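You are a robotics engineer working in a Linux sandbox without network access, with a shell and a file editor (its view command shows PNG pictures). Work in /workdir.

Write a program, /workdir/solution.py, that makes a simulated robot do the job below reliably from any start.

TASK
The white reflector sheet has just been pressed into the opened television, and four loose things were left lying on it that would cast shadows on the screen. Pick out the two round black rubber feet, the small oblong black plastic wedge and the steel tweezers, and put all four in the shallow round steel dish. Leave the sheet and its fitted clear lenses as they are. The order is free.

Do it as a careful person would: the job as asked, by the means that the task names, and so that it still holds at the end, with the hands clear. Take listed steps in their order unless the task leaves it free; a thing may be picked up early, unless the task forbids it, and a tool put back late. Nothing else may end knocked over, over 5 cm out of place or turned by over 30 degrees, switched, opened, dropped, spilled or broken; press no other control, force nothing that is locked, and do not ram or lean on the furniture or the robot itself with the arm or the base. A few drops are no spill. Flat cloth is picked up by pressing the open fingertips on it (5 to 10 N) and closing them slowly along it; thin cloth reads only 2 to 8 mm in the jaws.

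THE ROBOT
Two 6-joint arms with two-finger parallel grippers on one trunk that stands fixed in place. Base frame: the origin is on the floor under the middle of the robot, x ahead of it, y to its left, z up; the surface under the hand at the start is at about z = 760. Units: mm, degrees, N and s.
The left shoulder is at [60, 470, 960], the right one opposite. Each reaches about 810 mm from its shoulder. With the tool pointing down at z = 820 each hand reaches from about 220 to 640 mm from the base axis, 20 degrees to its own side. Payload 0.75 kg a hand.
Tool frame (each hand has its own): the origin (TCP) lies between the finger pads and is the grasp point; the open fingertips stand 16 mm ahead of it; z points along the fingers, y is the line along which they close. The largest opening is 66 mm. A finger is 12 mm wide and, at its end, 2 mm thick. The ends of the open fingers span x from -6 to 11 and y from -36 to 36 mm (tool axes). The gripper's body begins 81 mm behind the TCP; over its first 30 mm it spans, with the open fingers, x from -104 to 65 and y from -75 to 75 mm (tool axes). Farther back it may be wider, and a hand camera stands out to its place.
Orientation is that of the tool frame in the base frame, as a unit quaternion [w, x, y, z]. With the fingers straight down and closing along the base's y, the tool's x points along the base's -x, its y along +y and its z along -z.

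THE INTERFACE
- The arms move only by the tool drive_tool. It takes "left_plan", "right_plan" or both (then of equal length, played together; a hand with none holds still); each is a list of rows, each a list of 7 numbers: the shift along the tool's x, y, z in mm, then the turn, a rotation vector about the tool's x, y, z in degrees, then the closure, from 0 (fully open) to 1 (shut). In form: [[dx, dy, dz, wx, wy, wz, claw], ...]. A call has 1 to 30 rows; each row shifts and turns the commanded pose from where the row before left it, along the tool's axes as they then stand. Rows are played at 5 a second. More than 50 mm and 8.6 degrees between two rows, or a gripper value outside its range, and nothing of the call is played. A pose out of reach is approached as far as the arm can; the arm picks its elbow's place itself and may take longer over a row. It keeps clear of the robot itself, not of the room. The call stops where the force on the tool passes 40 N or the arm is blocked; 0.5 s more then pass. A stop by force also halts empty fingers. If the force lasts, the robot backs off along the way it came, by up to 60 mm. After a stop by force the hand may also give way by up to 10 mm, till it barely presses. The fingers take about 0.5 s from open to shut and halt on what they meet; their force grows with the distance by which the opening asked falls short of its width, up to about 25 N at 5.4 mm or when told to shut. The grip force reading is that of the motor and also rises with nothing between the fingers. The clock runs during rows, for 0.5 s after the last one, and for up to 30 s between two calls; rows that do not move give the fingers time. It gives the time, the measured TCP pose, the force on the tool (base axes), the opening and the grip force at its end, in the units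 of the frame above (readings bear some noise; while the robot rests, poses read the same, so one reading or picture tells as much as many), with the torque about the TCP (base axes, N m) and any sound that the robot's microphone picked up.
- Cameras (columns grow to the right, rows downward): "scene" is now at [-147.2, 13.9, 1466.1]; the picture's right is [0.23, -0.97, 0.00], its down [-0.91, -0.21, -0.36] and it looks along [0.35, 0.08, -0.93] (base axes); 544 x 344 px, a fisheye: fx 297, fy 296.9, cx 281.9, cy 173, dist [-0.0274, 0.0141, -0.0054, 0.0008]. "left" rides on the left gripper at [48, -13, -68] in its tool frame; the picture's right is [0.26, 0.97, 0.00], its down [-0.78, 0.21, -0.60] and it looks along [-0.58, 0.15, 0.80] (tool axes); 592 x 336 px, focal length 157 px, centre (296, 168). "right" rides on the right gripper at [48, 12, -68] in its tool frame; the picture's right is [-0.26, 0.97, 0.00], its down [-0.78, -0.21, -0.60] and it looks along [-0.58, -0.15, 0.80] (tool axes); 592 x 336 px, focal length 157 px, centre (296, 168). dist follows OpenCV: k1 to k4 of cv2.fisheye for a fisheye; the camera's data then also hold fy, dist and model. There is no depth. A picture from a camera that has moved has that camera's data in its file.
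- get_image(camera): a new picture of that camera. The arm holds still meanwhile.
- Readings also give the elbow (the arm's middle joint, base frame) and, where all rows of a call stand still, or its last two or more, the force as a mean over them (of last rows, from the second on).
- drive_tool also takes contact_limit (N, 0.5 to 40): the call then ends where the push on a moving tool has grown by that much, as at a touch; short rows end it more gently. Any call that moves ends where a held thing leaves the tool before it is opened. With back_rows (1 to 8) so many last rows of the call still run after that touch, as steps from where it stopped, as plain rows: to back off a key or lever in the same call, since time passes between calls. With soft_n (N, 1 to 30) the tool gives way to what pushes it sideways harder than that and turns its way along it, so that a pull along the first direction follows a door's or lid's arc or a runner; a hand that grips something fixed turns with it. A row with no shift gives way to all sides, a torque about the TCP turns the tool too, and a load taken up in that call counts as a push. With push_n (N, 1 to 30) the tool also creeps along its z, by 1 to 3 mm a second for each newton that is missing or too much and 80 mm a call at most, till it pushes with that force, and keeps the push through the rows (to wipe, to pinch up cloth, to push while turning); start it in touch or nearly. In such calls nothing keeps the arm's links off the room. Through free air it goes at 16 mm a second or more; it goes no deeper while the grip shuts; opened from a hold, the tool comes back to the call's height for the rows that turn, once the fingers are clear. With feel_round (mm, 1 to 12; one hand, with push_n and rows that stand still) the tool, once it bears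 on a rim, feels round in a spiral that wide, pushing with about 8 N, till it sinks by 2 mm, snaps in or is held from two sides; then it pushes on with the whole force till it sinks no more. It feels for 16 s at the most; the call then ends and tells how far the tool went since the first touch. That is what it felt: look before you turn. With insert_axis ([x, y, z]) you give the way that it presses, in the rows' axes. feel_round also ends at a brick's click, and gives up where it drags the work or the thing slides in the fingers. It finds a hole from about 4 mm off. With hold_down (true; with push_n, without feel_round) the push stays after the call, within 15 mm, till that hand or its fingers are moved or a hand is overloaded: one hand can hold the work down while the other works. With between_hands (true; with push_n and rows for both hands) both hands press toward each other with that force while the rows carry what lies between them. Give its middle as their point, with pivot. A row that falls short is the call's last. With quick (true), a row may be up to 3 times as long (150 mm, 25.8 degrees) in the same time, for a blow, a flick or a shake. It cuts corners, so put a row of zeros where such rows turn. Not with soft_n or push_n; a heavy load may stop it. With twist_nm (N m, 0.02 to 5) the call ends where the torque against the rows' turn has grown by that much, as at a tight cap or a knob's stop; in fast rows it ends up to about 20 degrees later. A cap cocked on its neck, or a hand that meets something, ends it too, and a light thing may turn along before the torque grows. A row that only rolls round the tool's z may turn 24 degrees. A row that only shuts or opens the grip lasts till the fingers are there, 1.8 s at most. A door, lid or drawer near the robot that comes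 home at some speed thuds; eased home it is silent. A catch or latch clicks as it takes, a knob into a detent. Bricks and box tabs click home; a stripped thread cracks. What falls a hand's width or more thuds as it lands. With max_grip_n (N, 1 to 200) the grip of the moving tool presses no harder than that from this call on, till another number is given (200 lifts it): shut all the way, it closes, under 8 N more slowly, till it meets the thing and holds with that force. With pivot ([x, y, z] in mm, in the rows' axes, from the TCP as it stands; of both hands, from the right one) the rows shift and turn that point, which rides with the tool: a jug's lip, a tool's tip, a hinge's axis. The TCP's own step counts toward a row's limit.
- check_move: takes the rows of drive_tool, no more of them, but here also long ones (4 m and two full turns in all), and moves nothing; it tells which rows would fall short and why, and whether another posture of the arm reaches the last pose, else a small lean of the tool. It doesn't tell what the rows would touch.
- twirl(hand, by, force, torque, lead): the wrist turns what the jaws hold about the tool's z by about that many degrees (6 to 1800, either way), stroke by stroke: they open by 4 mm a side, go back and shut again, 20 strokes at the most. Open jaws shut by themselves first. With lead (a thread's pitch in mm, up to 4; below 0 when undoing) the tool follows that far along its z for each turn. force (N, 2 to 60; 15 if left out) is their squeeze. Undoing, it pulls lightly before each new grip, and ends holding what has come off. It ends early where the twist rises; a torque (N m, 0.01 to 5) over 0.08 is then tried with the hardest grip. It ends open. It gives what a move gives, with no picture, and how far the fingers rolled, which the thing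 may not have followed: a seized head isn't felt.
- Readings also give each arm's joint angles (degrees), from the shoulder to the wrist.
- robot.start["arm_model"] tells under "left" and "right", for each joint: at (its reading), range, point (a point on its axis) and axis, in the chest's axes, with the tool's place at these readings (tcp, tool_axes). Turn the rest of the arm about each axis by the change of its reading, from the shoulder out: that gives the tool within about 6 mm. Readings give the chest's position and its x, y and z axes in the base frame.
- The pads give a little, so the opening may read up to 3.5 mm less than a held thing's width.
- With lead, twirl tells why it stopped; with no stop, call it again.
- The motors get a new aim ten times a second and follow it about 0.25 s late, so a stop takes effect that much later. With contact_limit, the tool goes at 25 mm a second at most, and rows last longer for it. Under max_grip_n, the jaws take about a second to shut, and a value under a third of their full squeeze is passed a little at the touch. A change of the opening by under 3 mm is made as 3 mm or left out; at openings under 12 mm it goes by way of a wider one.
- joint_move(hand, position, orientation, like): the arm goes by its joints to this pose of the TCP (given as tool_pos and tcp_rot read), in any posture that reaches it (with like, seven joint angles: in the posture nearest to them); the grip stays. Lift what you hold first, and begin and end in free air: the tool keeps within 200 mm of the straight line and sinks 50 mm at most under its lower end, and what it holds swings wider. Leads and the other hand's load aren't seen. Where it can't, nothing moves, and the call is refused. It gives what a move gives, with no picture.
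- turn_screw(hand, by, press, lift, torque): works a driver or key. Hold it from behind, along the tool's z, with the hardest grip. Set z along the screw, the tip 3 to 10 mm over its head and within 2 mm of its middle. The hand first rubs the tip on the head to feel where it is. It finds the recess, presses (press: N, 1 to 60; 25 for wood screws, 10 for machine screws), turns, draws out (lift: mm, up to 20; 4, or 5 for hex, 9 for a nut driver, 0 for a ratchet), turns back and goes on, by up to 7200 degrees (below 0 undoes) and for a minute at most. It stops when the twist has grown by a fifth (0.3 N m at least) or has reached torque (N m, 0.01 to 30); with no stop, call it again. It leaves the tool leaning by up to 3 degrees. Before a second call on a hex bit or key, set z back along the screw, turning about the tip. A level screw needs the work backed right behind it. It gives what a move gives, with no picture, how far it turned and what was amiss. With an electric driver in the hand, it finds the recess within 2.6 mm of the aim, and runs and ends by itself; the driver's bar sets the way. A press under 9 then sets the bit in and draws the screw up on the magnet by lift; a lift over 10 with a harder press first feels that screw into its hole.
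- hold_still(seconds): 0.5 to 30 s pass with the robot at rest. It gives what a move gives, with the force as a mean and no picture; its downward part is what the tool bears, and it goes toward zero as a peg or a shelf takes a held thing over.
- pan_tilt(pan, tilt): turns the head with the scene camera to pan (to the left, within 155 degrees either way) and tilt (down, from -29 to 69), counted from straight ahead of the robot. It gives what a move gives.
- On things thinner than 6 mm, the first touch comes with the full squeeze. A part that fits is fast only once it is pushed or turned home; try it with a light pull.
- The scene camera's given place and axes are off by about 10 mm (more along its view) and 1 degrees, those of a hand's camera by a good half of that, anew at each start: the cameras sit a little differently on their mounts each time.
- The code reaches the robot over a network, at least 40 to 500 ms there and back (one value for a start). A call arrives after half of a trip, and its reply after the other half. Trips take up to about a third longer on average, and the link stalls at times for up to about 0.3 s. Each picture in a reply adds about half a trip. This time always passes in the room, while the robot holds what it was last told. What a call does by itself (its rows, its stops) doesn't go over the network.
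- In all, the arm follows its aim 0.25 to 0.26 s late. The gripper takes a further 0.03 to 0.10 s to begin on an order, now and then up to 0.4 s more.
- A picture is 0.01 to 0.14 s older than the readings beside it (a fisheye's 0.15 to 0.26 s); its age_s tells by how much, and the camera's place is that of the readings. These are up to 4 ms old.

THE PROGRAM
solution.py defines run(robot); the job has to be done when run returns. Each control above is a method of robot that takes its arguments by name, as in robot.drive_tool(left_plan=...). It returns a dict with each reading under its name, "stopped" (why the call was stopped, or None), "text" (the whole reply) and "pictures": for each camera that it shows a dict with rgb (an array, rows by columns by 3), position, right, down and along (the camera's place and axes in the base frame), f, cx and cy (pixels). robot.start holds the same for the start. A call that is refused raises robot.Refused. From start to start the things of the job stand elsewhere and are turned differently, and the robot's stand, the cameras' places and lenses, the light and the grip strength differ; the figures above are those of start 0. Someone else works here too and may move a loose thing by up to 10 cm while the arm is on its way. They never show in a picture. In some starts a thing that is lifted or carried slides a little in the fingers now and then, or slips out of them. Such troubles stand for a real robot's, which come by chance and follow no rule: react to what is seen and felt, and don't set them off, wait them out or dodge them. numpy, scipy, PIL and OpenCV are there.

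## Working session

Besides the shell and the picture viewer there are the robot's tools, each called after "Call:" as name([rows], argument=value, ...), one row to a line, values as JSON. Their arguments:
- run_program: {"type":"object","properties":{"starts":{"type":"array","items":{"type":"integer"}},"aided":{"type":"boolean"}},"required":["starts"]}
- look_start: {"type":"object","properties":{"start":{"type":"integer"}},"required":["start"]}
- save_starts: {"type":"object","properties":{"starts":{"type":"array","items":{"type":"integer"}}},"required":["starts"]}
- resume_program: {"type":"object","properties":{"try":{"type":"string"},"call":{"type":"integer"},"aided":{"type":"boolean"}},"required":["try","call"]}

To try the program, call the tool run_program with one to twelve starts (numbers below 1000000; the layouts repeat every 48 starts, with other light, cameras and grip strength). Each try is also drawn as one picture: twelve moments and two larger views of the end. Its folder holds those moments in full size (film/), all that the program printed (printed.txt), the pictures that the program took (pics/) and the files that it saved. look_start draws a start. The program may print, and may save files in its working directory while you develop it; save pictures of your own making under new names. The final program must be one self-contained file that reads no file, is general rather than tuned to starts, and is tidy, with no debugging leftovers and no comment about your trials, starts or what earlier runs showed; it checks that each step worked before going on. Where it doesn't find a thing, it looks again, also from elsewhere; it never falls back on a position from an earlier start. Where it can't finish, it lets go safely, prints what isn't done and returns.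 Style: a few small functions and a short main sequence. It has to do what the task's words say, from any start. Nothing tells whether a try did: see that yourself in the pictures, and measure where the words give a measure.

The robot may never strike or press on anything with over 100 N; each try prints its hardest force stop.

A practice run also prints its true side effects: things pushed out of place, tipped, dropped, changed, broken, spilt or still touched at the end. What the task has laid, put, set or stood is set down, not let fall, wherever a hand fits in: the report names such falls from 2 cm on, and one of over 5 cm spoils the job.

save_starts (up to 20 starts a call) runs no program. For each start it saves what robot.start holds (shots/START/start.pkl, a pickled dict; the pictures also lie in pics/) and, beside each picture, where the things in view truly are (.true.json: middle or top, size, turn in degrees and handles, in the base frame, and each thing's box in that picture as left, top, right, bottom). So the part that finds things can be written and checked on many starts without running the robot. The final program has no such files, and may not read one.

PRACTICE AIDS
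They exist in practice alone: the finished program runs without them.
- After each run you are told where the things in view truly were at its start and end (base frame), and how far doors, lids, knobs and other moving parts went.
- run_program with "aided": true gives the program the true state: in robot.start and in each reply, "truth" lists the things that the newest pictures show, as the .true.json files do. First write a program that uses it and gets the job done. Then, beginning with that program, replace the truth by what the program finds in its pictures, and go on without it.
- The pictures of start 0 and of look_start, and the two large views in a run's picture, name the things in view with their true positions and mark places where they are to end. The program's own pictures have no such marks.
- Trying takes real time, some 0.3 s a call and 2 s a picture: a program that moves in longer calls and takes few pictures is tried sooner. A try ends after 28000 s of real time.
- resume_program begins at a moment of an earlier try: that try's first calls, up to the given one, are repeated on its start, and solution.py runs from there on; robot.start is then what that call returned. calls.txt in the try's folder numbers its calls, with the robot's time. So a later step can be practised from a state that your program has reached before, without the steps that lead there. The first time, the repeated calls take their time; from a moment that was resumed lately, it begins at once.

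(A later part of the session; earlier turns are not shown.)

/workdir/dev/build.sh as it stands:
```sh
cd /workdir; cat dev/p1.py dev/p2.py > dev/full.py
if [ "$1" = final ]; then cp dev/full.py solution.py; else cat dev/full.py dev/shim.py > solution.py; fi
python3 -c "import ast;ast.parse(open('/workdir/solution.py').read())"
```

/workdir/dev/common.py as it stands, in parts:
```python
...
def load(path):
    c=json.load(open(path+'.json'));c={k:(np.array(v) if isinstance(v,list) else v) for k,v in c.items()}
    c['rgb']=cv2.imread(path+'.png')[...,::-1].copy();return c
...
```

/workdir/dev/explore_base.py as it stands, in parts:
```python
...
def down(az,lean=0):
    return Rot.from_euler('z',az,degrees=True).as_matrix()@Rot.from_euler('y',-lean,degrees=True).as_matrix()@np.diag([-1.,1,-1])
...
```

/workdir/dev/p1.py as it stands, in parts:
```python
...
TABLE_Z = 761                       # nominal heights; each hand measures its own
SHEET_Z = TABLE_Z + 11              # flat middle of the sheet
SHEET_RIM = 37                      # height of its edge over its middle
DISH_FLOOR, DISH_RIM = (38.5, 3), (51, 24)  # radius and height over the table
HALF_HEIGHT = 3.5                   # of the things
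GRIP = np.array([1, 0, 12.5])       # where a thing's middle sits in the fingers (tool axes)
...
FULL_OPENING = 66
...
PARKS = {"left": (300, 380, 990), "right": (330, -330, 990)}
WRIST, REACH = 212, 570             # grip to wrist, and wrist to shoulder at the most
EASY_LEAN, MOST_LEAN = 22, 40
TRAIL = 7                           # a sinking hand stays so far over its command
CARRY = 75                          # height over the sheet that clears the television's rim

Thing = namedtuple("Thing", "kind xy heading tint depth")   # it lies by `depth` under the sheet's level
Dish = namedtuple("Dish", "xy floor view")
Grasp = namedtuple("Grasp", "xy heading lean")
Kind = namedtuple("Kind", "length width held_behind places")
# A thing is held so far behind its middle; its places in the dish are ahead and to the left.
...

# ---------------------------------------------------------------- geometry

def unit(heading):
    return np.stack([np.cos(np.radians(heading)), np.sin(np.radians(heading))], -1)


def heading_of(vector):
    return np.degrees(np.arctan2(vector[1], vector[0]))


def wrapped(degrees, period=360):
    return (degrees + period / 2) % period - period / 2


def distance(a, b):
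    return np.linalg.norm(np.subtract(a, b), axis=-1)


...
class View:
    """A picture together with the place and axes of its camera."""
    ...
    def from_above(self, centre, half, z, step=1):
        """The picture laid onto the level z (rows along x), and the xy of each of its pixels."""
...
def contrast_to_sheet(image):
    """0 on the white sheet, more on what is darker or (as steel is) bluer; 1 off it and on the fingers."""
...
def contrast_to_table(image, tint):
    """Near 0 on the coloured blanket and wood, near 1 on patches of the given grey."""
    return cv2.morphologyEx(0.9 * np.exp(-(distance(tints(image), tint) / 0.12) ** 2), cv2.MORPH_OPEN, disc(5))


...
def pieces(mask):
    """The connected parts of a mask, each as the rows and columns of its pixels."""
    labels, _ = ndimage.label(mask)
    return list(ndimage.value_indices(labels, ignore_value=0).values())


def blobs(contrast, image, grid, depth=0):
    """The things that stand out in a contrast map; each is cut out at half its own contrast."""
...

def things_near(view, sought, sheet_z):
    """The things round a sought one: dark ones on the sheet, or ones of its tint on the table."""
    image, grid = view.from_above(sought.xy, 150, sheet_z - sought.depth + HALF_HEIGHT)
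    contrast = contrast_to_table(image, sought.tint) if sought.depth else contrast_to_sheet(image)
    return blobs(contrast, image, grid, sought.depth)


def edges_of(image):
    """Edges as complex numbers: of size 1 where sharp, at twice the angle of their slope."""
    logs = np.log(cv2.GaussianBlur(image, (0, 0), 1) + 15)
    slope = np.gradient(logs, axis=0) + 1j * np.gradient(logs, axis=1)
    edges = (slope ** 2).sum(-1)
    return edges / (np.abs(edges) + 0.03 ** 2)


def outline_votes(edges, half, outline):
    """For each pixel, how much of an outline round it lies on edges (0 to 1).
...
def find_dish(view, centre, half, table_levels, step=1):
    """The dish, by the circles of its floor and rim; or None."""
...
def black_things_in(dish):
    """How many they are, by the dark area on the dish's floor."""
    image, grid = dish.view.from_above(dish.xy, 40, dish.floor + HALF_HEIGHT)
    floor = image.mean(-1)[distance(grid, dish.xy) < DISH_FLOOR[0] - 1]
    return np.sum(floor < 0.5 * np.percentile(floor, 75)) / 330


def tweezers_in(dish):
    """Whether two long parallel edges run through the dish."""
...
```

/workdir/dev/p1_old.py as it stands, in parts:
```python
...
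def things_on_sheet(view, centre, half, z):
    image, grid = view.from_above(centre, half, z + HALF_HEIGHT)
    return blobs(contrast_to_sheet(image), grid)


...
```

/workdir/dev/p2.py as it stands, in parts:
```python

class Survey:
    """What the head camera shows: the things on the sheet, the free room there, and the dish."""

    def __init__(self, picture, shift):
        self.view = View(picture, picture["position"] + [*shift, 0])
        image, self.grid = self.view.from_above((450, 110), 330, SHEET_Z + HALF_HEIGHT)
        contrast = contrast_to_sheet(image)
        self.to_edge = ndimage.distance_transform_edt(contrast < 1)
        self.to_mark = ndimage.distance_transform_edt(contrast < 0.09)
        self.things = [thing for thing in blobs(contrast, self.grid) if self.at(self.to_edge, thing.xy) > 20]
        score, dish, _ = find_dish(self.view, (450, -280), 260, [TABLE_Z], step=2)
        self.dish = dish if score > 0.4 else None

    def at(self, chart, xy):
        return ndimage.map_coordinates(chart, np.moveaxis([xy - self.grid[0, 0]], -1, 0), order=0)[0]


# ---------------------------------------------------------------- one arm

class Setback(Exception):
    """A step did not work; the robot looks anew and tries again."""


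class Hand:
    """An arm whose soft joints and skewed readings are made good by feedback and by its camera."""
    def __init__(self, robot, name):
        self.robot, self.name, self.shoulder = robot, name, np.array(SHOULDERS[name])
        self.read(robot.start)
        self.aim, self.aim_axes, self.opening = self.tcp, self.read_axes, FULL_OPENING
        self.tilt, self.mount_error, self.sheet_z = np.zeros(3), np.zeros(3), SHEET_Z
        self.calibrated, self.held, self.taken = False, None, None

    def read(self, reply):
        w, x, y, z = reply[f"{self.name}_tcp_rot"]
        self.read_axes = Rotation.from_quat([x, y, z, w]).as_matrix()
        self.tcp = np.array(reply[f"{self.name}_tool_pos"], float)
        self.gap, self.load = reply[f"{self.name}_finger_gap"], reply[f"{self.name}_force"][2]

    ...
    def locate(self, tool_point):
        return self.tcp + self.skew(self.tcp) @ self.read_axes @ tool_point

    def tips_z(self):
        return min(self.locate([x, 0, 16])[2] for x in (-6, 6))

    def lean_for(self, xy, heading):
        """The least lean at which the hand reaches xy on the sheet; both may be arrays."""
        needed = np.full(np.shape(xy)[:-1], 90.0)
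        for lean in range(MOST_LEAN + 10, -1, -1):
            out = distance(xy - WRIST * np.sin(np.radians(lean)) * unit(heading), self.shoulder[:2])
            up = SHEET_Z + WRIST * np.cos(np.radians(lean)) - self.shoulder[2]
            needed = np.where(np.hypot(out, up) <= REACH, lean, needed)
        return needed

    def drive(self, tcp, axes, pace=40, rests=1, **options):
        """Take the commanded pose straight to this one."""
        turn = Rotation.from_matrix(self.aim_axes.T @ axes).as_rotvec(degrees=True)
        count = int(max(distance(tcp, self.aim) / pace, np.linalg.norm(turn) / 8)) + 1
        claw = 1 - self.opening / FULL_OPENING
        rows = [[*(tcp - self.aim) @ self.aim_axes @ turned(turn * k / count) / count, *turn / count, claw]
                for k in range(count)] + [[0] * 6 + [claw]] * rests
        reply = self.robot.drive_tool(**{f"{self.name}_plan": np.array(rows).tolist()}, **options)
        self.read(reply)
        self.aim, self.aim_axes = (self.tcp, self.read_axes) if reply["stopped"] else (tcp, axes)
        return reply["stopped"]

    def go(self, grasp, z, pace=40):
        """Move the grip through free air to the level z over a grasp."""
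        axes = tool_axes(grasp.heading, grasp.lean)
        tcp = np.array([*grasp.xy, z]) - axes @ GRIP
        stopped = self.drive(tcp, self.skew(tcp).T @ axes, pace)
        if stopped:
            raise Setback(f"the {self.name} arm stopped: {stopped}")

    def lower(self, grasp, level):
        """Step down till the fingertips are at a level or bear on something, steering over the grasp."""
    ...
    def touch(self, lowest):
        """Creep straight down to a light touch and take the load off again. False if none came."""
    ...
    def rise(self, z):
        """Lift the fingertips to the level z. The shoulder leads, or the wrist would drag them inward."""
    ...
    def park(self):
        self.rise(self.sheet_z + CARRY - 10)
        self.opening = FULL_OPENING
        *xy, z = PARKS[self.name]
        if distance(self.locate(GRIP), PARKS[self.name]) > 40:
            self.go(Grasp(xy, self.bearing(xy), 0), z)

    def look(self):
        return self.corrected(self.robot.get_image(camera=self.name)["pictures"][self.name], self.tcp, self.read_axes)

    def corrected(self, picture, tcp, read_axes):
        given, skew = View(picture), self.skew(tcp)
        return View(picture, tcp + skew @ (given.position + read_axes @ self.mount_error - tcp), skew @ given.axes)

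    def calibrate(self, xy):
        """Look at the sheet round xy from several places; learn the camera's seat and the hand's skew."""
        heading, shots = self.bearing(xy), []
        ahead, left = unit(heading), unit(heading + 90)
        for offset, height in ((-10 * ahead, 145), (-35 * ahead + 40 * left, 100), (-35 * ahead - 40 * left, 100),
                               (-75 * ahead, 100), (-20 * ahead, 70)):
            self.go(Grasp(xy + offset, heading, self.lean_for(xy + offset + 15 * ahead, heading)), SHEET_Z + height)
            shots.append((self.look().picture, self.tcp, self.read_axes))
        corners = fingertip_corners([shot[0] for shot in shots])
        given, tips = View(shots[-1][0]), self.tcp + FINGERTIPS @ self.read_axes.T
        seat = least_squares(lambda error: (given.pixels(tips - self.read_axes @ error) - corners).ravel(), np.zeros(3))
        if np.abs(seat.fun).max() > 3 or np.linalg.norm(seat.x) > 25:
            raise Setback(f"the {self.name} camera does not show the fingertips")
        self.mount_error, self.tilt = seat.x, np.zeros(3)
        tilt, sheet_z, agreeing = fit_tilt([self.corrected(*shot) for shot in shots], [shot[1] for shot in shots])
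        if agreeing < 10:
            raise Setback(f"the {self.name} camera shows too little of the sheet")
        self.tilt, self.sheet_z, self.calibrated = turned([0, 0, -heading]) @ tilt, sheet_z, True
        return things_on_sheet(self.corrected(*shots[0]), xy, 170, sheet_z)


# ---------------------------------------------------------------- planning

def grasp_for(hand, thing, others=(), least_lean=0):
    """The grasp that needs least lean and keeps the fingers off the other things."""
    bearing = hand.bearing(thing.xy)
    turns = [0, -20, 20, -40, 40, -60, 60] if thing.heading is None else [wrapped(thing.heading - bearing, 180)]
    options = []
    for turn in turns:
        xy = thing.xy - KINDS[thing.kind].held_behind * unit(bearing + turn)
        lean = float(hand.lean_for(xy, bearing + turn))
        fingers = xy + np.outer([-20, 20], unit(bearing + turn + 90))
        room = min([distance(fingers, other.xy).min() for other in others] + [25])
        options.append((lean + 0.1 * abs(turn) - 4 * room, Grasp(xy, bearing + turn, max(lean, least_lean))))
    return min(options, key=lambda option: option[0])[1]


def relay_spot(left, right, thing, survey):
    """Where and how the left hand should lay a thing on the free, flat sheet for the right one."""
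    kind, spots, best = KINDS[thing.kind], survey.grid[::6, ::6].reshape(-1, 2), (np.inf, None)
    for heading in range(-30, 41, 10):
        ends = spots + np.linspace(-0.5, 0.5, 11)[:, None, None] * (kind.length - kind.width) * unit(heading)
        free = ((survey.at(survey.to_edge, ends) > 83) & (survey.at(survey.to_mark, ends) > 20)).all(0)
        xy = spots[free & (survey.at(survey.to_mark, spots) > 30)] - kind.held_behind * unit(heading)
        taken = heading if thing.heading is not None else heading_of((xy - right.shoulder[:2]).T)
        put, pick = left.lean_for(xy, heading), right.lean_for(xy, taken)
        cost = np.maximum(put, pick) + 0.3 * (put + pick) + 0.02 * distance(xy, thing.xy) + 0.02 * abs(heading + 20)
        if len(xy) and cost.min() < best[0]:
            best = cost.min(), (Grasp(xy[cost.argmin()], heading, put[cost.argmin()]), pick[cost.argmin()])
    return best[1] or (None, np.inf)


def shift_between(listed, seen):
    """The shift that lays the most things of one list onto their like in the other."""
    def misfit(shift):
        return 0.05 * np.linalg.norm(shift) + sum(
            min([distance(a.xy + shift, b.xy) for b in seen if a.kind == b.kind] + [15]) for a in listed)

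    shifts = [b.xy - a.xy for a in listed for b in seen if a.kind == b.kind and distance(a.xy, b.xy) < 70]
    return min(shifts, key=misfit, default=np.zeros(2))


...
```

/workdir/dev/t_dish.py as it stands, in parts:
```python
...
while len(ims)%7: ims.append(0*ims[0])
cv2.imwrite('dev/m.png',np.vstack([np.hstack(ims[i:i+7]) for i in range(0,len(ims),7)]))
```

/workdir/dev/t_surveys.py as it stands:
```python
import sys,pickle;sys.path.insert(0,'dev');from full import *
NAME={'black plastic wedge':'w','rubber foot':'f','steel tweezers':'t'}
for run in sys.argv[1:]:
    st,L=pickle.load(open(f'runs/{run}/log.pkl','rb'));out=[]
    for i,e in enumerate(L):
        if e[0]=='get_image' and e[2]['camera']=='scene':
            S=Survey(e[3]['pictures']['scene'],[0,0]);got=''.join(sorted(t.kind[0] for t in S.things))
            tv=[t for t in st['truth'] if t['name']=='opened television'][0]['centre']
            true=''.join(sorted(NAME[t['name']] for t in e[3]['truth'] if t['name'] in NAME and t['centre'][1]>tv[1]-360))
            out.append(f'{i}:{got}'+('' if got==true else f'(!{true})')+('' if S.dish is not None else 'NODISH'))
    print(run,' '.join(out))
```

```bash
cd /workdir/dev; cp p2.py p2_mid.py; python3 - <<'E'
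s=open('p2.py').read()
a=s.index('# ---------------------------------------------------------------- one arm')
b=s.index('# ---------------------------------------------------------------- planning')
hand=s[a:b]
hand=hand.replace('''        self.calibrated, self.held, self.taken = False, None, None
''','''        self.calibrated = False
        self.held, self.taken, self.parted = None, None, None   # a thing, its grasp; where the last one left the hand
''')
hand=hand.replace("for lean in range(MOST_LEAN + 10, -1, -1):","for lean in range(MOST_LEAN, -1, -1):")
hand=hand.replace('''    def drive(self, tcp, axes''','''    def over(self, xy):
        """The easiest pose over a place."""
        return Grasp(xy, self.bearing(xy), float(self.lean_for(xy, self.bearing(xy))))

    def drive(self, tcp, axes''')
hand=hand.replace('''        self.opening = FULL_OPENING
        *xy, z = PARKS[self.name]
        if distance(self.locate(GRIP), PARKS[self.name]) > 40:
            self.go(Grasp(xy, self.bearing(xy), 0), z)
''','''        self.opening = FULL_OPENING
        if distance(self.locate(GRIP), PARKS[self.name]) > 40:
            self.go(self.over(PARKS[self.name][:2]), PARKS[self.name][2])
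''')
hand=hand.replace('''    def corrected(self, picture''','''    def views_round(self, grasp):
        """Pictures from over a grasp and then, as long as more are asked for, from places round it."""
        for xy in (grasp.xy, *grasp.xy + 60 * unit(grasp.heading + np.array([180, 90, 0, -90]))):
            lean = self.lean_for(xy, grasp.heading)
            if lean <= MOST_LEAN:
                self.go(Grasp(xy, grasp.heading, max(lean, grasp.lean % 90)), self.sheet_z + CARRY + 15, pace=30)
                yield self.look()

    def corrected(self, picture''')
hand=hand.replace("        return things_on_sheet(self.corrected(*shots[0]), xy, 170, sheet_z)\n","        return things_near(self.corrected(*shots[0]), xy, sheet_z)\n")
survey='''

class Survey:
    """What the head camera shows: the things on the sheet, the free room there, and where the dish is."""

    def __init__(self, picture, shift):
        view = View(picture, picture["position"] + [*shift, 0])
        image, self.grid = view.from_above((450, 110), 330, SHEET_Z + HALF_HEIGHT)
        contrast, sheet = contrast_to_sheet(image), np.zeros(image.shape[:2], bool)
        sheet[max(pieces(contrast < 1), key=lambda part: len(part[0]))] = True
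        self.to_edge = ndimage.distance_transform_edt(sheet)
        self.to_mark = ndimage.distance_transform_edt(contrast < 0.09)
        self.things = [thing for thing in blobs(contrast, image, self.grid) if self.at(self.to_edge, thing.xy) > 20]
        self.spots = self.grid[::110, ::110][self.to_edge[::110, ::110] > 70]
        dish, beside_set = find_dish(view, (450, -280), 260, [TABLE_Z], step=2), self.grid[sheet].min(0) + [170, -130]
        self.dish_places = [dish.xy, beside_set] if dish else [beside_set]

    def at(self, chart, xy):
        return ndimage.map_coordinates(chart, np.moveaxis([xy - self.grid[0, 0]], -1, 0), order=0)[0]


'''
rest='''# ---------------------------------------------------------------- planning

def grasp_for(hand, thing, others=(), least_lean=0):
    """The grasp that needs least lean and keeps the fingers off the other things."""
    bearing = hand.bearing(thing.xy)
    turns = [0, -20, 20, -40, 40, -60, 60] if thing.heading is None else [wrapped(thing.heading - bearing, 180)]
    options = []
    for turn in turns:
        xy = thing.xy - KINDS[thing.kind].held_behind * unit(bearing + turn)
        lean = float(hand.lean_for(xy, bearing + turn))
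        fingers = xy + np.outer([-20, 20], unit(bearing + turn + 90))
        room = min([distance(fingers, other.xy).min() for other in others] + [25])
        options.append((lean + 0.1 * abs(turn) - 4 * room, Grasp(xy, bearing + turn, max(lean, least_lean))))
    return min(options, key=lambda option: option[0])[1]


def relay_spot(left, right, thing, survey):
    """Where and how the left hand should lay a thing on the free, flat sheet for the right one, or None."""
    kind, spots, options = KINDS[thing.kind], survey.grid[::6, ::6].reshape(-1, 2), []
    direct, fetch = grasp_for(right, thing).lean, grasp_for(left, thing).lean
    if direct <= EASY_LEAN or thing.depth:
        return None
    for heading in range(-30, 41, 10):
        ends = spots + np.linspace(-0.5, 0.5, 11)[:, None, None] * (kind.length - kind.width) * unit(heading)
        free = ((survey.at(survey.to_edge, ends) > 83) & (survey.at(survey.to_mark, ends) > 20)).all(0)
        xy = spots[free & (survey.at(survey.to_mark, spots) > 30)] - kind.held_behind * unit(heading)
        taken = heading if thing.heading is not None else heading_of((xy - right.shoulder[:2]).T)
        put, pick = left.lean_for(xy, heading), right.lean_for(xy, taken)
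        cost = np.maximum(put, pick) + 0.3 * (put + pick) + 0.02 * distance(xy, thing.xy) + 0.02 * abs(heading + 20)
        gains = np.maximum(np.maximum(put, pick), fetch) < direct - 5
        options += [(cost[k], Grasp(xy[k], heading, put[k])) for k in np.flatnonzero(gains)]
    return min(options, key=lambda option: option[0], default=(0, None))[1]


def shift_between(listed, seen):
    """The shift that lays the most things of one list onto their like in the other."""
    def misfit(shift):
        return 0.05 * np.linalg.norm(shift) + sum(
            min([distance(a.xy + shift, b.xy) for b in seen if a.kind == b.kind] + [15]) for a in listed)

    shifts = [b.xy - a.xy for a in listed for b in seen if a.kind == b.kind and distance(a.xy, b.xy) < 70]
    return min(shifts, key=misfit, default=np.zeros(2))


def place_in(dish, hand, count):
    """How to set the held thing down in a dish that holds so many black things, and at what level."""
    tweezers = hand.held.kind == "tweezers"
    (ahead, left), slope = (TWEEZERS_PLACE, TWEEZERS_SLOPE) if tweezers else (BLACK_PLACES[min(count, 2)], 0)
    heading = min(hand.bearing(dish.xy), 25)
    xy = dish.xy + ahead * unit(heading) + left * unit(heading + 90)
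    lean = max(min(hand.taken.lean + slope, 40), hand.lean_for(xy, heading))
    return Grasp(xy, heading, lean), dish.floor + 45 * np.sin(np.radians(slope))


# ---------------------------------------------------------------- finding

def sight(hand, thing, within, views):
    """The thing, from the first view that shows its like near its place, and the others round it."""
    for view in views:
        seen = things_near(view, thing.xy, hand.sheet_z, thing.depth, thing.tint)
        like = [other for other in seen
                if distance(other.xy, thing.xy) < within and (other.kind == "tweezers") == (thing.kind == "tweezers")]
        if like:
            found = min(like, key=lambda other: distance(other.xy, thing.xy) + 20 * (other.kind != thing.kind))
            return found, [other for other in seen if other is not found]
    raise Setback(f"the {thing.kind} is not where it was")


def sight_dish(hand, view, near, within):
    return find_dish(view, near, within, hand.sheet_z - SHEET_HEIGHT + np.arange(-9, 10, 3))


def hover_over_dish(hand, places):
    """Look for the dish round these places, stay over it and return it."""
    for near in places:
        for view in hand.views_round(hand.over(near)):
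            dish = sight_dish(hand, view, near, 140)
            if dish and distance(dish.xy, hand.locate(GRIP)[:2]) > 40:
                dish = sight_dish(hand, next(hand.views_round(hand.over(dish.xy)), view), dish.xy, 30)
            if dish:
                return dish
    raise Setback("the dish is not to be seen")


def search_table(hand):
    """The thing that last left the hand, in a list, if it lies on the table near there."""
    try:
        return [sight(hand, hand.parted, 90, hand.views_round(hand.over(hand.parted.xy)))[0]] if hand.parted else []
    except Setback:
        return []


def search_sheet(hand, survey):
    """Go over the part of the sheet that the hand reaches till its camera shows things there."""
    for grasp in map(hand.over, survey.spots):
        if grasp.lean <= EASY_LEAN:
            seen = things_near(next(hand.views_round(grasp)), grasp.xy, hand.sheet_z)
            things = [thing for thing in seen if survey.at(survey.to_edge, thing.xy) > 20]
            if things:
                break
    hand.park()
    return things


# ---------------------------------------------------------------- handling

def check_hold(hand):
    if not 2 < hand.gap < KINDS[hand.held.kind].width + 3:
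        raise Setback(f"the {hand.held.kind} is not in the {hand.name} hand")


def follow(hand, thing, grasp):
    """The thing and its grasp, corrected by a picture from close by."""
    seen, _ = sight(hand, thing, 18, [hand.look()])
    turn = 0 if None in (thing.heading, seen.heading) else wrapped(seen.heading - grasp.heading, 180)
    xy = seen.xy - KINDS[thing.kind].held_behind * unit(grasp.heading + turn)
    return thing._replace(xy=seen.xy), Grasp(xy, grasp.heading + turn, grasp.lean)


def straddle(hand, thing, grasp):
    """Bring the fingertips down on either side of the thing, to a light touch."""
    for _ in range(4):
        level = hand.sheet_z - thing.depth
        hand.lower(grasp, level + 18)
        thing, grasp = follow(hand, thing, grasp)
        hand.lower(grasp, level + 11)
        if not hand.touch(level - 15):
            raise Setback(f"nothing was felt beside the {thing.kind}")
        hand.sheet_z = hand.tips_z() + thing.depth
        thing, grasp = follow(hand, thing, grasp)
        ahead, aside = unit(grasp.heading + np.array([0, 90])) @ (grasp.xy - hand.locate(GRIP)[:2])
        if abs(ahead) < 0.2 * min(KINDS[thing.kind].length, 50) and abs(aside) < 6:
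            return grasp
        hand.rise(level + 35)
    raise Setback(f"the fingers did not come round the {thing.kind}")


def pick(hand, thing, least_lean=0):
    """Home in on a thing, take it and lift it."""
    thing, others = sight(hand, thing, 45, hand.views_round(grasp_for(hand, thing, least_lean=least_lean)))
    grasp = grasp_for(hand, thing, others, least_lean)
    if grasp.lean > MOST_LEAN:
        raise Setback(f"the {thing.kind} is out of the {hand.name} hand's reach")
    hand.go(grasp, hand.sheet_z + 60)
    thing, grasp = follow(hand, thing, grasp)
    hand.opening = KINDS[thing.kind].width + 22
    hand.held, hand.taken = thing, straddle(hand, thing, grasp)
    hand.fingers(0)
    check_hold(hand)
    hand.rise(hand.sheet_z + CARRY)
    check_hold(hand)


def set_down(hand, grasp, level):
    """Lower the held thing till it rests at about that level."""
    hand.lower(grasp, level + 12)
    felt = hand.touch(level - 15)
    check_hold(hand)
    if not felt or hand.tips_z() > level + 18:
        raise Setback(f"the {hand.held.kind} did not come to rest where it should")


def let_go(hand):
    hand.parted = hand.held._replace(xy=hand.locate(GRIP)[:2], depth=SHEET_HEIGHT)
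    hand.fingers(hand.gap + 10)
    hand.held = None
    hand.rise(hand.sheet_z + CARRY)


def lay_down(hand, grasp):
    """Lay the held thing on the surface that it came from."""
    level = hand.sheet_z - hand.held.depth
    hand.go(grasp, hand.sheet_z + CARRY, pace=30)
    check_hold(hand)
    if hand.held.kind == "tweezers":    # their points would pierce the sheet if pressed on it
        hand.lower(grasp._replace(lean=grasp.lean + 2), level + 9)
    else:
        set_down(hand, grasp, level)
    let_go(hand)


def clear(hand):
    """Empty the hand safely and park it: what it still holds goes back to where it was taken."""
    if hand.held and hand.gap > 2 and distance(hand.locate(GRIP), [*hand.taken.xy, hand.sheet_z]) > 25:
        hand.rise(hand.sheet_z + CARRY)
        lay_down(hand, hand.taken)
    elif hand.held:
        let_go(hand)
    hand.park()


def put_in_dish(hand, near, count):
    """Carry the held thing to the dish, look again from just over its rim, and set the thing down."""
    for _ in range(3):
        dish = hover_over_dish(hand, [near])
        check_hold(hand)
        grasp, _ = place_in(dish, hand, count)
        hand.go(grasp, hand.sheet_z + CARRY, pace=30)
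        hand.lower(grasp, dish.floor + 42)
        near, dish = dish.xy, sight_dish(hand, hand.look(), dish.xy, 20)
        if dish:
            set_down(hand, *place_in(dish, hand, count))
            return let_go(hand)
        hand.rise(hand.sheet_z + CARRY)
    raise Setback(f"the {hand.held.kind} did not come down in the dish")


# ---------------------------------------------------------------- the job

class Job:
    """Each round looks at the sheet and into the dish anew, and moves one thing on."""

    def __init__(self, robot):
        self.robot, self.left, self.right = robot, Hand(robot, "left"), Hand(robot, "right")
        self.shift, self.dish_places, self.tried = np.zeros(2), [], []
        self.black_in, self.tweezers_in = 0, False
        robot.pan_tilt(pan=-5, tilt=55)

    def clear_hands(self):
        clear(self.left)
        clear(self.right)

    def survey(self):
        self.clear_hands()
        survey = Survey(self.robot.get_image(camera="scene")["pictures"]["scene"], self.shift)
        if not self.right.calibrated:
            places = [thing.xy for thing in survey.things] or survey.spots
            seen = self.right.calibrate(min(places, key=lambda xy: distance(xy, self.right.shoulder[:2])))
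            self.shift = shift_between(survey.things, seen)
            return self.survey()
        return survey

    def check_dish(self, survey):
        dish = hover_over_dish(self.right, self.dish_places + survey.dish_places)
        self.dish_places, self.tweezers_in = [dish.xy], tweezers_in(dish)
        self.black_in = max(black_things_in(dish), self.black_in if self.tweezers_in else 0)

    def next_thing(self, survey):
        """The nearest thing still to be moved, the tweezers last; or None. Missing ones are searched for."""
        things = survey.things
        if len(things) + self.black_in + self.tweezers_in < 4:
            things = things + search_table(self.right) or search_sheet(self.right, survey) \\
                or search_sheet(self.left, survey)

        def order(thing):
            attempts = sum(distance(thing.xy, xy) < 15 for xy in self.tried)
            return attempts // 3, thing.kind == "tweezers", -thing.depth, distance(thing.xy, self.right.shoulder[:2])

        return min(things, key=order, default=None)

    def move(self, thing, survey):
        self.tried.append(thing.xy)
        spot = relay_spot(self.left, self.right, thing, survey)
        if spot:
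            self.right.park()
            if not self.left.calibrated:
                self.left.calibrate(thing.xy)
            pick(self.left, thing, spot.lean)
            lay_down(self.left, spot._replace(lean=self.left.taken.lean))
        else:
            pick(self.right, thing)
            put_in_dish(self.right, self.dish_places[0], self.black_in)

    def finish(self):
        try:
            self.clear_hands()
        except (Setback, self.robot.Refused) as trouble:
            print("The hands are not clear:", trouble)
        if self.black_in >= 3 and self.tweezers_in:
            print("All four things lie in the dish.")
        else:
            print(f"Not done: the dish shows {self.black_in} of the 3 black things, and",
                  "the tweezers." if self.tweezers_in else "no tweezers.")


def run(robot):
    job = Job(robot)
    for _ in range(ROUNDS):
        try:
            survey = job.survey()
            job.check_dish(survey)
            thing = job.next_thing(survey)
            if not thing:
                break
            job.move(thing, survey)
        except (Setback, robot.Refused) as trouble:
            print("Trying again:", trouble)
    job.finish()
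'''
open('p2.py','w').write(survey+hand+rest)
p=open('p1.py').read()
p=p.replace('''SHEET_Z = TABLE_Z + 11              # flat middle of the sheet
SHEET_RIM = 37                      # height of its edge over its middle
''','''SHEET_HEIGHT = 11                   # of its flat middle over the table
SHEET_Z = TABLE_Z + SHEET_HEIGHT
''')
p=p.replace("EASY_LEAN, MOST_LEAN = 22, 40","EASY_LEAN, MOST_LEAN = 22, 45")
p=p.replace('''CARRY = 75                          # height over the sheet that clears the television's rim
''','''CARRY = 75                          # height over the sheet that clears the television's rim
BLACK_PLACES = [(0, -21), (19, 6), (-9, 16)]    # in the dish: ahead and to the left of its middle
TWEEZERS_PLACE, TWEEZERS_SLOPE = (15, -4), 16   # points on the floor, the other end over the rim
ROUNDS = 20
''')
a=p.index('Kind = namedtuple');b=p.index('# ---------------------------------------------------------------- geometry')
p=p[:a]+'''Kind = namedtuple("Kind", "length width held_behind")       # it is held so far behind its middle
KINDS = {"wedge": Kind(34, 10, 0), "foot": Kind(20, 20, 0), "tweezers": Kind(125, 10, 15)}


'''+p[b:]
a=p.index('def things_near');b=p.index('def edges_of')
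p=p[:a]+'''def things_near(view, xy, sheet_z, depth=0, tint=None):
    """The things round a place: dark ones on the sheet or, with a depth, ones of a tint on the table."""
    image, grid = view.from_above(xy, 150, sheet_z - depth + HALF_HEIGHT)
    return blobs(contrast_to_table(image, tint) if depth else contrast_to_sheet(image), image, grid, depth)


'''+p[b:]
open('p1.py','w').write(p)
E
sed -n '/^def find_dish/,/^def tweezers_in/p' p1_old.py | head -40
```

```text
def find_dish(view, centre, half, table_levels, step=1):
    """The dish's middle and the table's height under it, by the circles of its floor and rim."""
    best = (0, None, None)
    for z in table_levels:
        votes = 0
        for radius, height in (DISH_FLOOR, DISH_RIM):
            image, grid = view.from_above(centre, half, z + height, step)
            votes = votes + circle_votes(image, radius / step) / 2
        peak = np.unravel_index(votes.argmax(), votes.shape)
        best = max(best, (votes[peak], grid[peak], z), key=lambda entry: entry[0])
    return best


def fingertip_corners(pictures):
    """The top corners of the two open fingers: the two large shapes that stay dark in all pictures."""
    left, top, zoom = 170, 90, 4
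    grey = np.max([p["rgb"][top:top + 115, left:left + 250].mean(-1) for p in pictures], axis=0)
    grey = cv2.resize(grey, None, fx=zoom, fy=zoom, interpolation=cv2.INTER_CUBIC)
    shapes = [np.transpose(part[::-1]) for part in pieces(grey < np.percentile(grey, [5, 70]).mean())]
    fingers = sorted(sorted(shapes, key=len)[-2:], key=lambda finger: finger[:, 0].mean())
    tips = [finger[np.argmax(finger @ [inward, -1])] for finger, inward in zip(fingers, (0.4, -0.4))]
    return (np.array(tips) + 0.5) / zoom + [left, top]


def printed_dots(picture):
    """The pixels of the small dark dots that stand alone on the sheet."""
    grey = picture["rgb"].mean(-1).astype(np.float32)
    paper = cv2.morphologyEx(cv2.GaussianBlur(grey, (0, 0), 0.7), cv2.MORPH_CLOSE, np.ones((13, 13)))
    dark = np.where(paper > 0.55 * np.percentile(grey, 90), 1 - grey / np.maximum(paper, 1), 1)
    labels, _ = ndimage.label(ndimage.binary_dilation(dark > 0.17, iterations=2))
    weight = np.clip(dark - 0.05, 0, 1)
    small = [k for k, box in enumerate(ndimage.find_objects(labels), 1)
             if max(labels[box].shape) < 15 and dark[box].max() > 0.25]
    return np.reshape(ndimage.center_of_mass(weight, labels, small), (-1, 2))[:, ::-1] + 0.5


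def fit_tilt(views, pivots):
    """How the hand truly stands turned from its readings, and the sheet's height.

    Both are chosen so that the dots seen from several places fall onto the same spots.
```

```bash
cd /workdir/dev; python3 - <<'E'
p=open('p1.py').read()
a=p.index('def find_dish');b=p.index('def fingertip_corners')
p=p[:a]+'''def find_dish(view, near, within, table_levels, step=1):
    """The dish, by the circles of its floor and rim; or None."""
    best, dish = 0.38, None
    for z in table_levels:
        votes = 0
        for radius, height in (DISH_FLOOR, DISH_RIM):
            image, grid = view.from_above(near, within + 55, z + height, step)
            votes += outline_votes(edges_of(image), int(radius / step) + 3, lambda p: (abs(p) - radius / step, p)) / 2
        votes *= distance(grid, near) < within
        if votes.max() > best:
            best, dish = votes.max(), Dish(grid.reshape(-1, 2)[votes.argmax()], z + DISH_FLOOR[1], view)
    return dish


def black_area(dish):
    image, grid = dish.view.from_above(dish.xy, 40, dish.floor + HALF_HEIGHT)
    floor = image.mean(-1)[distance(grid, dish.xy) < DISH_FLOOR[0] - 1]
    return np.sum(floor < 0.5 * np.percentile(floor, 75))


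def black_things_in(dish):
    """How many they are, by the dark area on the dish's floor."""
    return min(round(black_area(dish) / 350), 3)


def tweezers_score(dish):
    image, grid = dish.view.from_above(dish.xy, 90, dish.floor + 15)
    edges, inside = edges_of(image), distance(grid, dish.xy) < 30

    def sides(points, turn):
        return np.where(abs((points / turn).real) < 40, abs((points / turn).imag) - 5, 9), 1j * turn

    return max(outline_votes(edges, 42, lambda p: sides(p, np.exp(1j * angle)))[inside].max()
               for angle in np.radians(range(0, 180, 3)))


def tweezers_in(dish):
    """Whether two long parallel edges run through the dish."""
    return bool(tweezers_score(dish) > 0.68)


'''+p[b:]
open('p1.py','w').write(p)
s=open('p2.py').read()
s=s.replace("find_dish(view, (450, -280), 260, [TABLE_Z], step=2)","find_dish(view, (450, -280), 230, [TABLE_Z], step=2)")
s=s.replace("""                self.go(Grasp(xy, grasp.heading, max(lean, grasp.lean % 90)), self.sheet_z + CARRY + 15, pace=30)
""","""                pose = Grasp(xy, grasp.heading, np.clip(grasp.lean, lean, MOST_LEAN))
                self.go(pose, self.sheet_z + CARRY + 15, pace=30)
""")
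a=s.index('def search_sheet');b=s.index('# ---------------------------------------------------------------- handling')
s=s[:a]+'''def search_sheet(hand, survey):
    """Go over the part of the sheet that the hand reaches till its camera shows things there."""
    things = []
    for grasp in map(hand.over, survey.spots):
        if not things and grasp.lean <= EASY_LEAN:
            seen = things_near(next(hand.views_round(grasp)), grasp.xy, hand.sheet_z)
            things = [thing for thing in seen if survey.at(survey.to_edge, thing.xy) > 20]
    hand.park()
    return things


'''+s[b:]
open('p2.py','w').write(s)
E
sh build.sh; cd /workdir; cat dev/t_scene.py; cat dev/t_sight.py
```

```text
import sys,pickle,json;sys.path.insert(0,'dev');from full import *
np.set_printoptions(precision=0,suppress=True,linewidth=200)
for s in range(24):
    st=pickle.load(open(f'shots/{s}/start.pkl','rb'));S=Survey(st['pictures']['scene'],[0,0])
    tr=[t['centre'] for t in json.load(open(f'shots/{s}/pics/000_scene.true.json'))['things'] if 'dish' in t['name']]
    print(s,''.join(sorted(t.kind[0] for t in S.things)),None if S.dish is None else S.dish-tr[0][:2],end=' | ')
# replay all hand-camera sights of some runs with the present perception
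import sys,pickle;sys.path.insert(0,'dev');from full import *
np.set_printoptions(precision=1,suppress=True,linewidth=200)
def view(e):
    h=Hand.__new__(Hand);vars(h).update(e[4]);return h,h.corrected(e[3]['pictures'][h.name],h.tcp,h.read_axes)
if __name__=='__main__':
  for run in sys.argv[1:]:
    st,L=pickle.load(open(f'runs/{run}/log.pkl','rb'));out=[]
    for i,e in enumerate(L):
        if e[0]=='get_image' and 'pick' in e[1]:
            h,v=view(e);g=h.locate(GRIP)[:2];T=things_on_sheet(v,g,130,h.sheet_z)
            T=sorted(T,key=lambda t:distance(t.xy,g));out.append(f'{i}:'+''.join(t.kind[0] for t in T)+('%.0f'%distance(T[0].xy,g) if T else ''))
    print(run,' '.join(out))
```

```bash
cd /workdir; cat > dev/t_scene.py <<'E'
import sys,pickle,json;sys.path.insert(0,'dev');from full import *
np.set_printoptions(precision=0,suppress=True,linewidth=200)
for s in range(24):
    st=pickle.load(open(f'shots/{s}/start.pkl','rb'));S=Survey(st['pictures']['scene'],[0,0])
    tr=[t['centre'] for t in json.load(open(f'shots/{s}/pics/000_scene.true.json'))['things'] if 'dish' in t['name']]
    print(s,''.join(sorted(t.kind[0] for t in S.things)),[p-tr[0][:2] for p in S.dish_places].__repr__().replace('array',''),len(S.spots),end=' | ')
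E
cat > dev/t_sight.py <<'E'
# replay all hand-camera sights of some runs with the present perception
import sys,pickle;sys.path.insert(0,'dev');from full import *
from multiprocessing import Pool
np.set_printoptions(precision=1,suppress=True,linewidth=200)
NAME={'black plastic wedge':'wedge','rubber foot':'foot','steel tweezers':'tweezers'}
def view(e):
    h=Hand.__new__(Hand);vars(h).update(e[4]);return h,h.corrected(e[3]['pictures'][h.name],h.tcp,h.read_axes)
def one(run):
    st,L=pickle.load(open(f'runs/{run}/log.pkl','rb'));out=[];n=0;world={}
    for i,e in enumerate(L):
        if e[0]=='get_image' and ('pick' in e[1] or 'calibrate' in e[1] or 'search_sheet' in e[1]):
            h,v=view(e);g=h.locate(GRIP)[:2];T=things_near(v,g,h.sheet_z);n+=1
            tr=[(NAME[t['name']],np.array(t['centre'][:2])) for t in e[3]['truth'] if t['name'] in NAME]
            if 'pick' in e[1] and tr:
                k,c=min(tr,key=lambda t:distance(t[1],g))
                m=[t for t in T if distance(t.xy,c)<22]
                if not m: out.append(f'{i}:MISS-{k}')
                elif m[0].kind!=k: out.append(f'{i}:{k}>{m[0].kind}')
            for t in T:
                if min([distance(t.xy,c) for k,c in tr]+[99])>30: out.append(f'{i}:FP-{t.kind}{t.xy.round()}')
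    return f'{run} {n} '+' '.join(out)
if __name__=='__main__':
    print('\n'.join(Pool(4).map(one,sys.argv[1:])))
E
sed -i 's/(.. if S.dish is not None else .NODISH.)/("" if len(S.dish_places)>1 else "NODISH")/' dev/t_surveys.py
python3 dev/t_scene.py; echo; python3 dev/t_surveys.py $(ls runs | grep -E '^01[89]'); python3 dev/t_sight.py $(ls runs | grep -E '^01[78]'); nproc
```

```text
0 fftw [([-25.,   5.]), ([-49.,  41.])] 10 | 1 fftw [([-16.,  15.]), ([-11.,  74.])] 12 | 2 fftw [([-3.,  2.]), ([69.,  9.])] 7 | 3 fftw [([0., 2.]), ([-14.,  49.])] 12 | 4 fftw [([-7., -4.]), ([ 42., -29.])] 13 | 5 fftw [([ 5., -5.]), ([ 55., -72.])] 7 | 6 fftw [([-1.,  2.]), ([ 32., -15.])] 12 | 7 fftw [([-9.,  9.]), ([27., 73.])] 12 | 8 fftw [([15., 14.]), ([-10., -32.])] 9 | 9 fftw [([ 29., -23.]), ([-41.,  14.])] 9 | 10 fftw [([-10., -17.]), ([28., 16.])] 13 | 11 fftw [([ 42., -15.]), ([-42.,  20.])] 8 | 12 fftw [([-25.,  12.]), ([ -1., -33.])] 9 | 13 fftw [([ 16., -15.]), ([25., 20.])] 10 | 14 fftw [([-20.,  10.]), ([-13., -31.])] 7 | 15 fftw [([ 12., -12.]), ([-65.,  12.])] 9 | 16 fftw [([-13.,  -4.]), ([ 41., -29.])] 8 | 17 fftw [([26.,  5.]), ([-35.,  77.])] 10 | 18 fftw [([  2., -13.]), ([-44.,  39.])] 13 | 19 fftw [([-22.,  -4.]), ([-36.,  -6.])] 4 | 20 fftw [([13.,  6.]), ([-25.,  -3.])] 6 | 21 fftw [([ 46., -23.]), ([ 90., -43.])] 13 | 22 fftw [([13., -3.]), ([43., 57.])] 10 | 23 fftw [([-16., -18.]), ([-19., -63.])] 13 | 
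018_start1 3:fftw 15:fftw 55:fft 94:ft 133:t 174:t 195:
018_start14 3:fftw(!ftw) 15:fftw 29:fftw 33:fftw 37:fftw 41:fftw 45:fftw 49:fftw 53:fftw 57:fftw 61:fftw 65:fftw 69:fftw 73:fftw
018_start2 3:fftw 15:fftw 56:fft 97:ft 160:ft 226:ft 291:ft 341:t(!) 380:t 423:
018_start3 3:fftw 15:fftw 55:fft(!ff) 96:ft 137:t 177:t 207:t 248:
018_start4 3:fftw 15:fftw 54:fft 97:fft 136:ft 140:ft 144:ft 148:ft 152:ft 156:ft 160:ft 164:ft 168:ft 172:ft
018_start5 3:fftw(!ftw) 15:fftw 55:fft(!ft) 95:ft 99:ft 103:ft 107:ft 111:ft 115:ft 119:ft 123:ft 127:ft 131:ft 135:ft
019_start1 3:fftw 15:fftw 42:fft 69:ft 95:t
019_start2 3:fftw 15:fftw 42:fft(!ff) 71:ft(!f) 98:t(!)
019_start3 3:fftw 15:fftw 42:fft(!ff) 87:ft(!f)
019_start5 3:fftw(!ftw) 15:fftw 42:fft(!ft) 69:ft 96:t
017_start0 5 5:FP-tweezers[412. 129.]
017_start1 5 
017_start14 5 
017_start2 5 
018_start1 30 62:FP-wedge[ 562. -135.] 98:FP-foot[357. 145.] 189:FP-wedge[ 338. -126.]
018_start14 23 25:FP-wedge[605. -65.]
018_start2 42 30:FP-wedge[477.  98.] 101:FP-foot[359. 140.] 162:FP-foot[360. 139.] 164:FP-foot[362. 138.] 228:FP-foot[360. 139.] 230:FP-foot[362. 138.] 293:FP-foot[361. 140.]
018_start3 34 5:FP-foot[485.  84.] 57:FP-foot[359. 146.] 100:FP-foot[357. 146.] 211:FP-foot[358. 146.]
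018_start4 32 66:FP-wedge[358. -94.] 66:FP-wedge[548. -94.] 68:FP-wedge[356. -98.] 68:FP-wedge[551. -99.] 79:FP-foot[361. -14.]
018_start5 24 57:FP-foot[365. 135.]
2
```

```bash
cd /workdir; python3 dev/lg.py 018_start4 | grep "PIC scene" | head -6 | cut -c1-200; python3 dev/lg.py 018_start5 | grep "PIC scene" | head -5 | cut -c1-200; cat > dev/v_fp.py <<'E'
import sys,pickle;sys.path.insert(0,'dev');from full import *
from t_sight import view
ims=[]
for a in sys.argv[1:]:
    run,i=a.split(':');st,L=pickle.load(open(f'runs/{run}/log.pkl','rb'));h,v=view(L[int(i)]);g=h.locate(GRIP)[:2]
    im,grid=v.from_above(g,150,h.sheet_z+HALF_HEIGHT);c=contrast_to_sheet(im);o=im[...,::-1].astype(np.uint8).copy()
    for t in things_near(v,g,h.sheet_z):
        p=(t.xy-grid[0,0]).astype(int);cv2.circle(o,(int(p[1]),int(p[0])),20,(0,0,255),1);cv2.putText(o,t.kind[0],(int(p[1])+20,int(p[0])),0,.5,(0,0,255),1)
    cv2.putText(o,a[-10:],(3,14),0,.5,(0,200,0),2)
    ims.append(np.vstack([o,cv2.cvtColor((255*c).clip(0,255).astype(np.uint8),cv2.COLOR_GRAY2BGR)]))
cv2.imwrite('dev/m.png',np.hstack(ims))
E
python3 dev/v_fp.py 018_start1:62 018_start1:98 018_start4:66 018_start4:79 018_start2:30
```

```text
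3 PIC scene survey None W[442,0,776] D[386,-211,774] F[450,50,776] F[450,90,775] T[439,142,773]
15 PIC scene survey None W[442,0,776] D[386,-211,774] F[450,50,776] F[450,90,775] T[439,142,773]
54 PIC scene survey None W[399,-237,770] D[386,-212,774] F[452,51,777] F[451,91,776] T[440,143,773]
97 PIC scene survey None W[399,-237,770] D[386,-212,774] F[400,10,776] F[450,89,775] T[440,142,773]
136 PIC scene survey None W[399,-237,770] D[386,-212,774] F[399,-200,770] F[449,90,775] T[439,144,773]
140 PIC scene survey None W[399,-237,770] D[386,-212,774] F[399,-200,770] F[449,90,775] T[439,144,773]
3 PIC scene survey None W[441,-50,776] D[390,-222,774] F[450,40,775] T[439,92,773]
15 PIC scene survey None W[441,-50,776] D[390,-222,774] F[450,0,776] F[450,40,775] T[439,92,773]
55 PIC scene survey None W[399,-240,770] D[389,-222,774] F[451,40,775] T[440,93,773]
95 PIC scene survey None W[400,-240,770] D[391,-223,774] F[399,-208,770] F[449,41,776] T[439,93,773]
99 PIC scene survey None W[400,-240,770] D[391,-223,774] F[399,-208,770] F[449,41,776] T[439,93,773]
```

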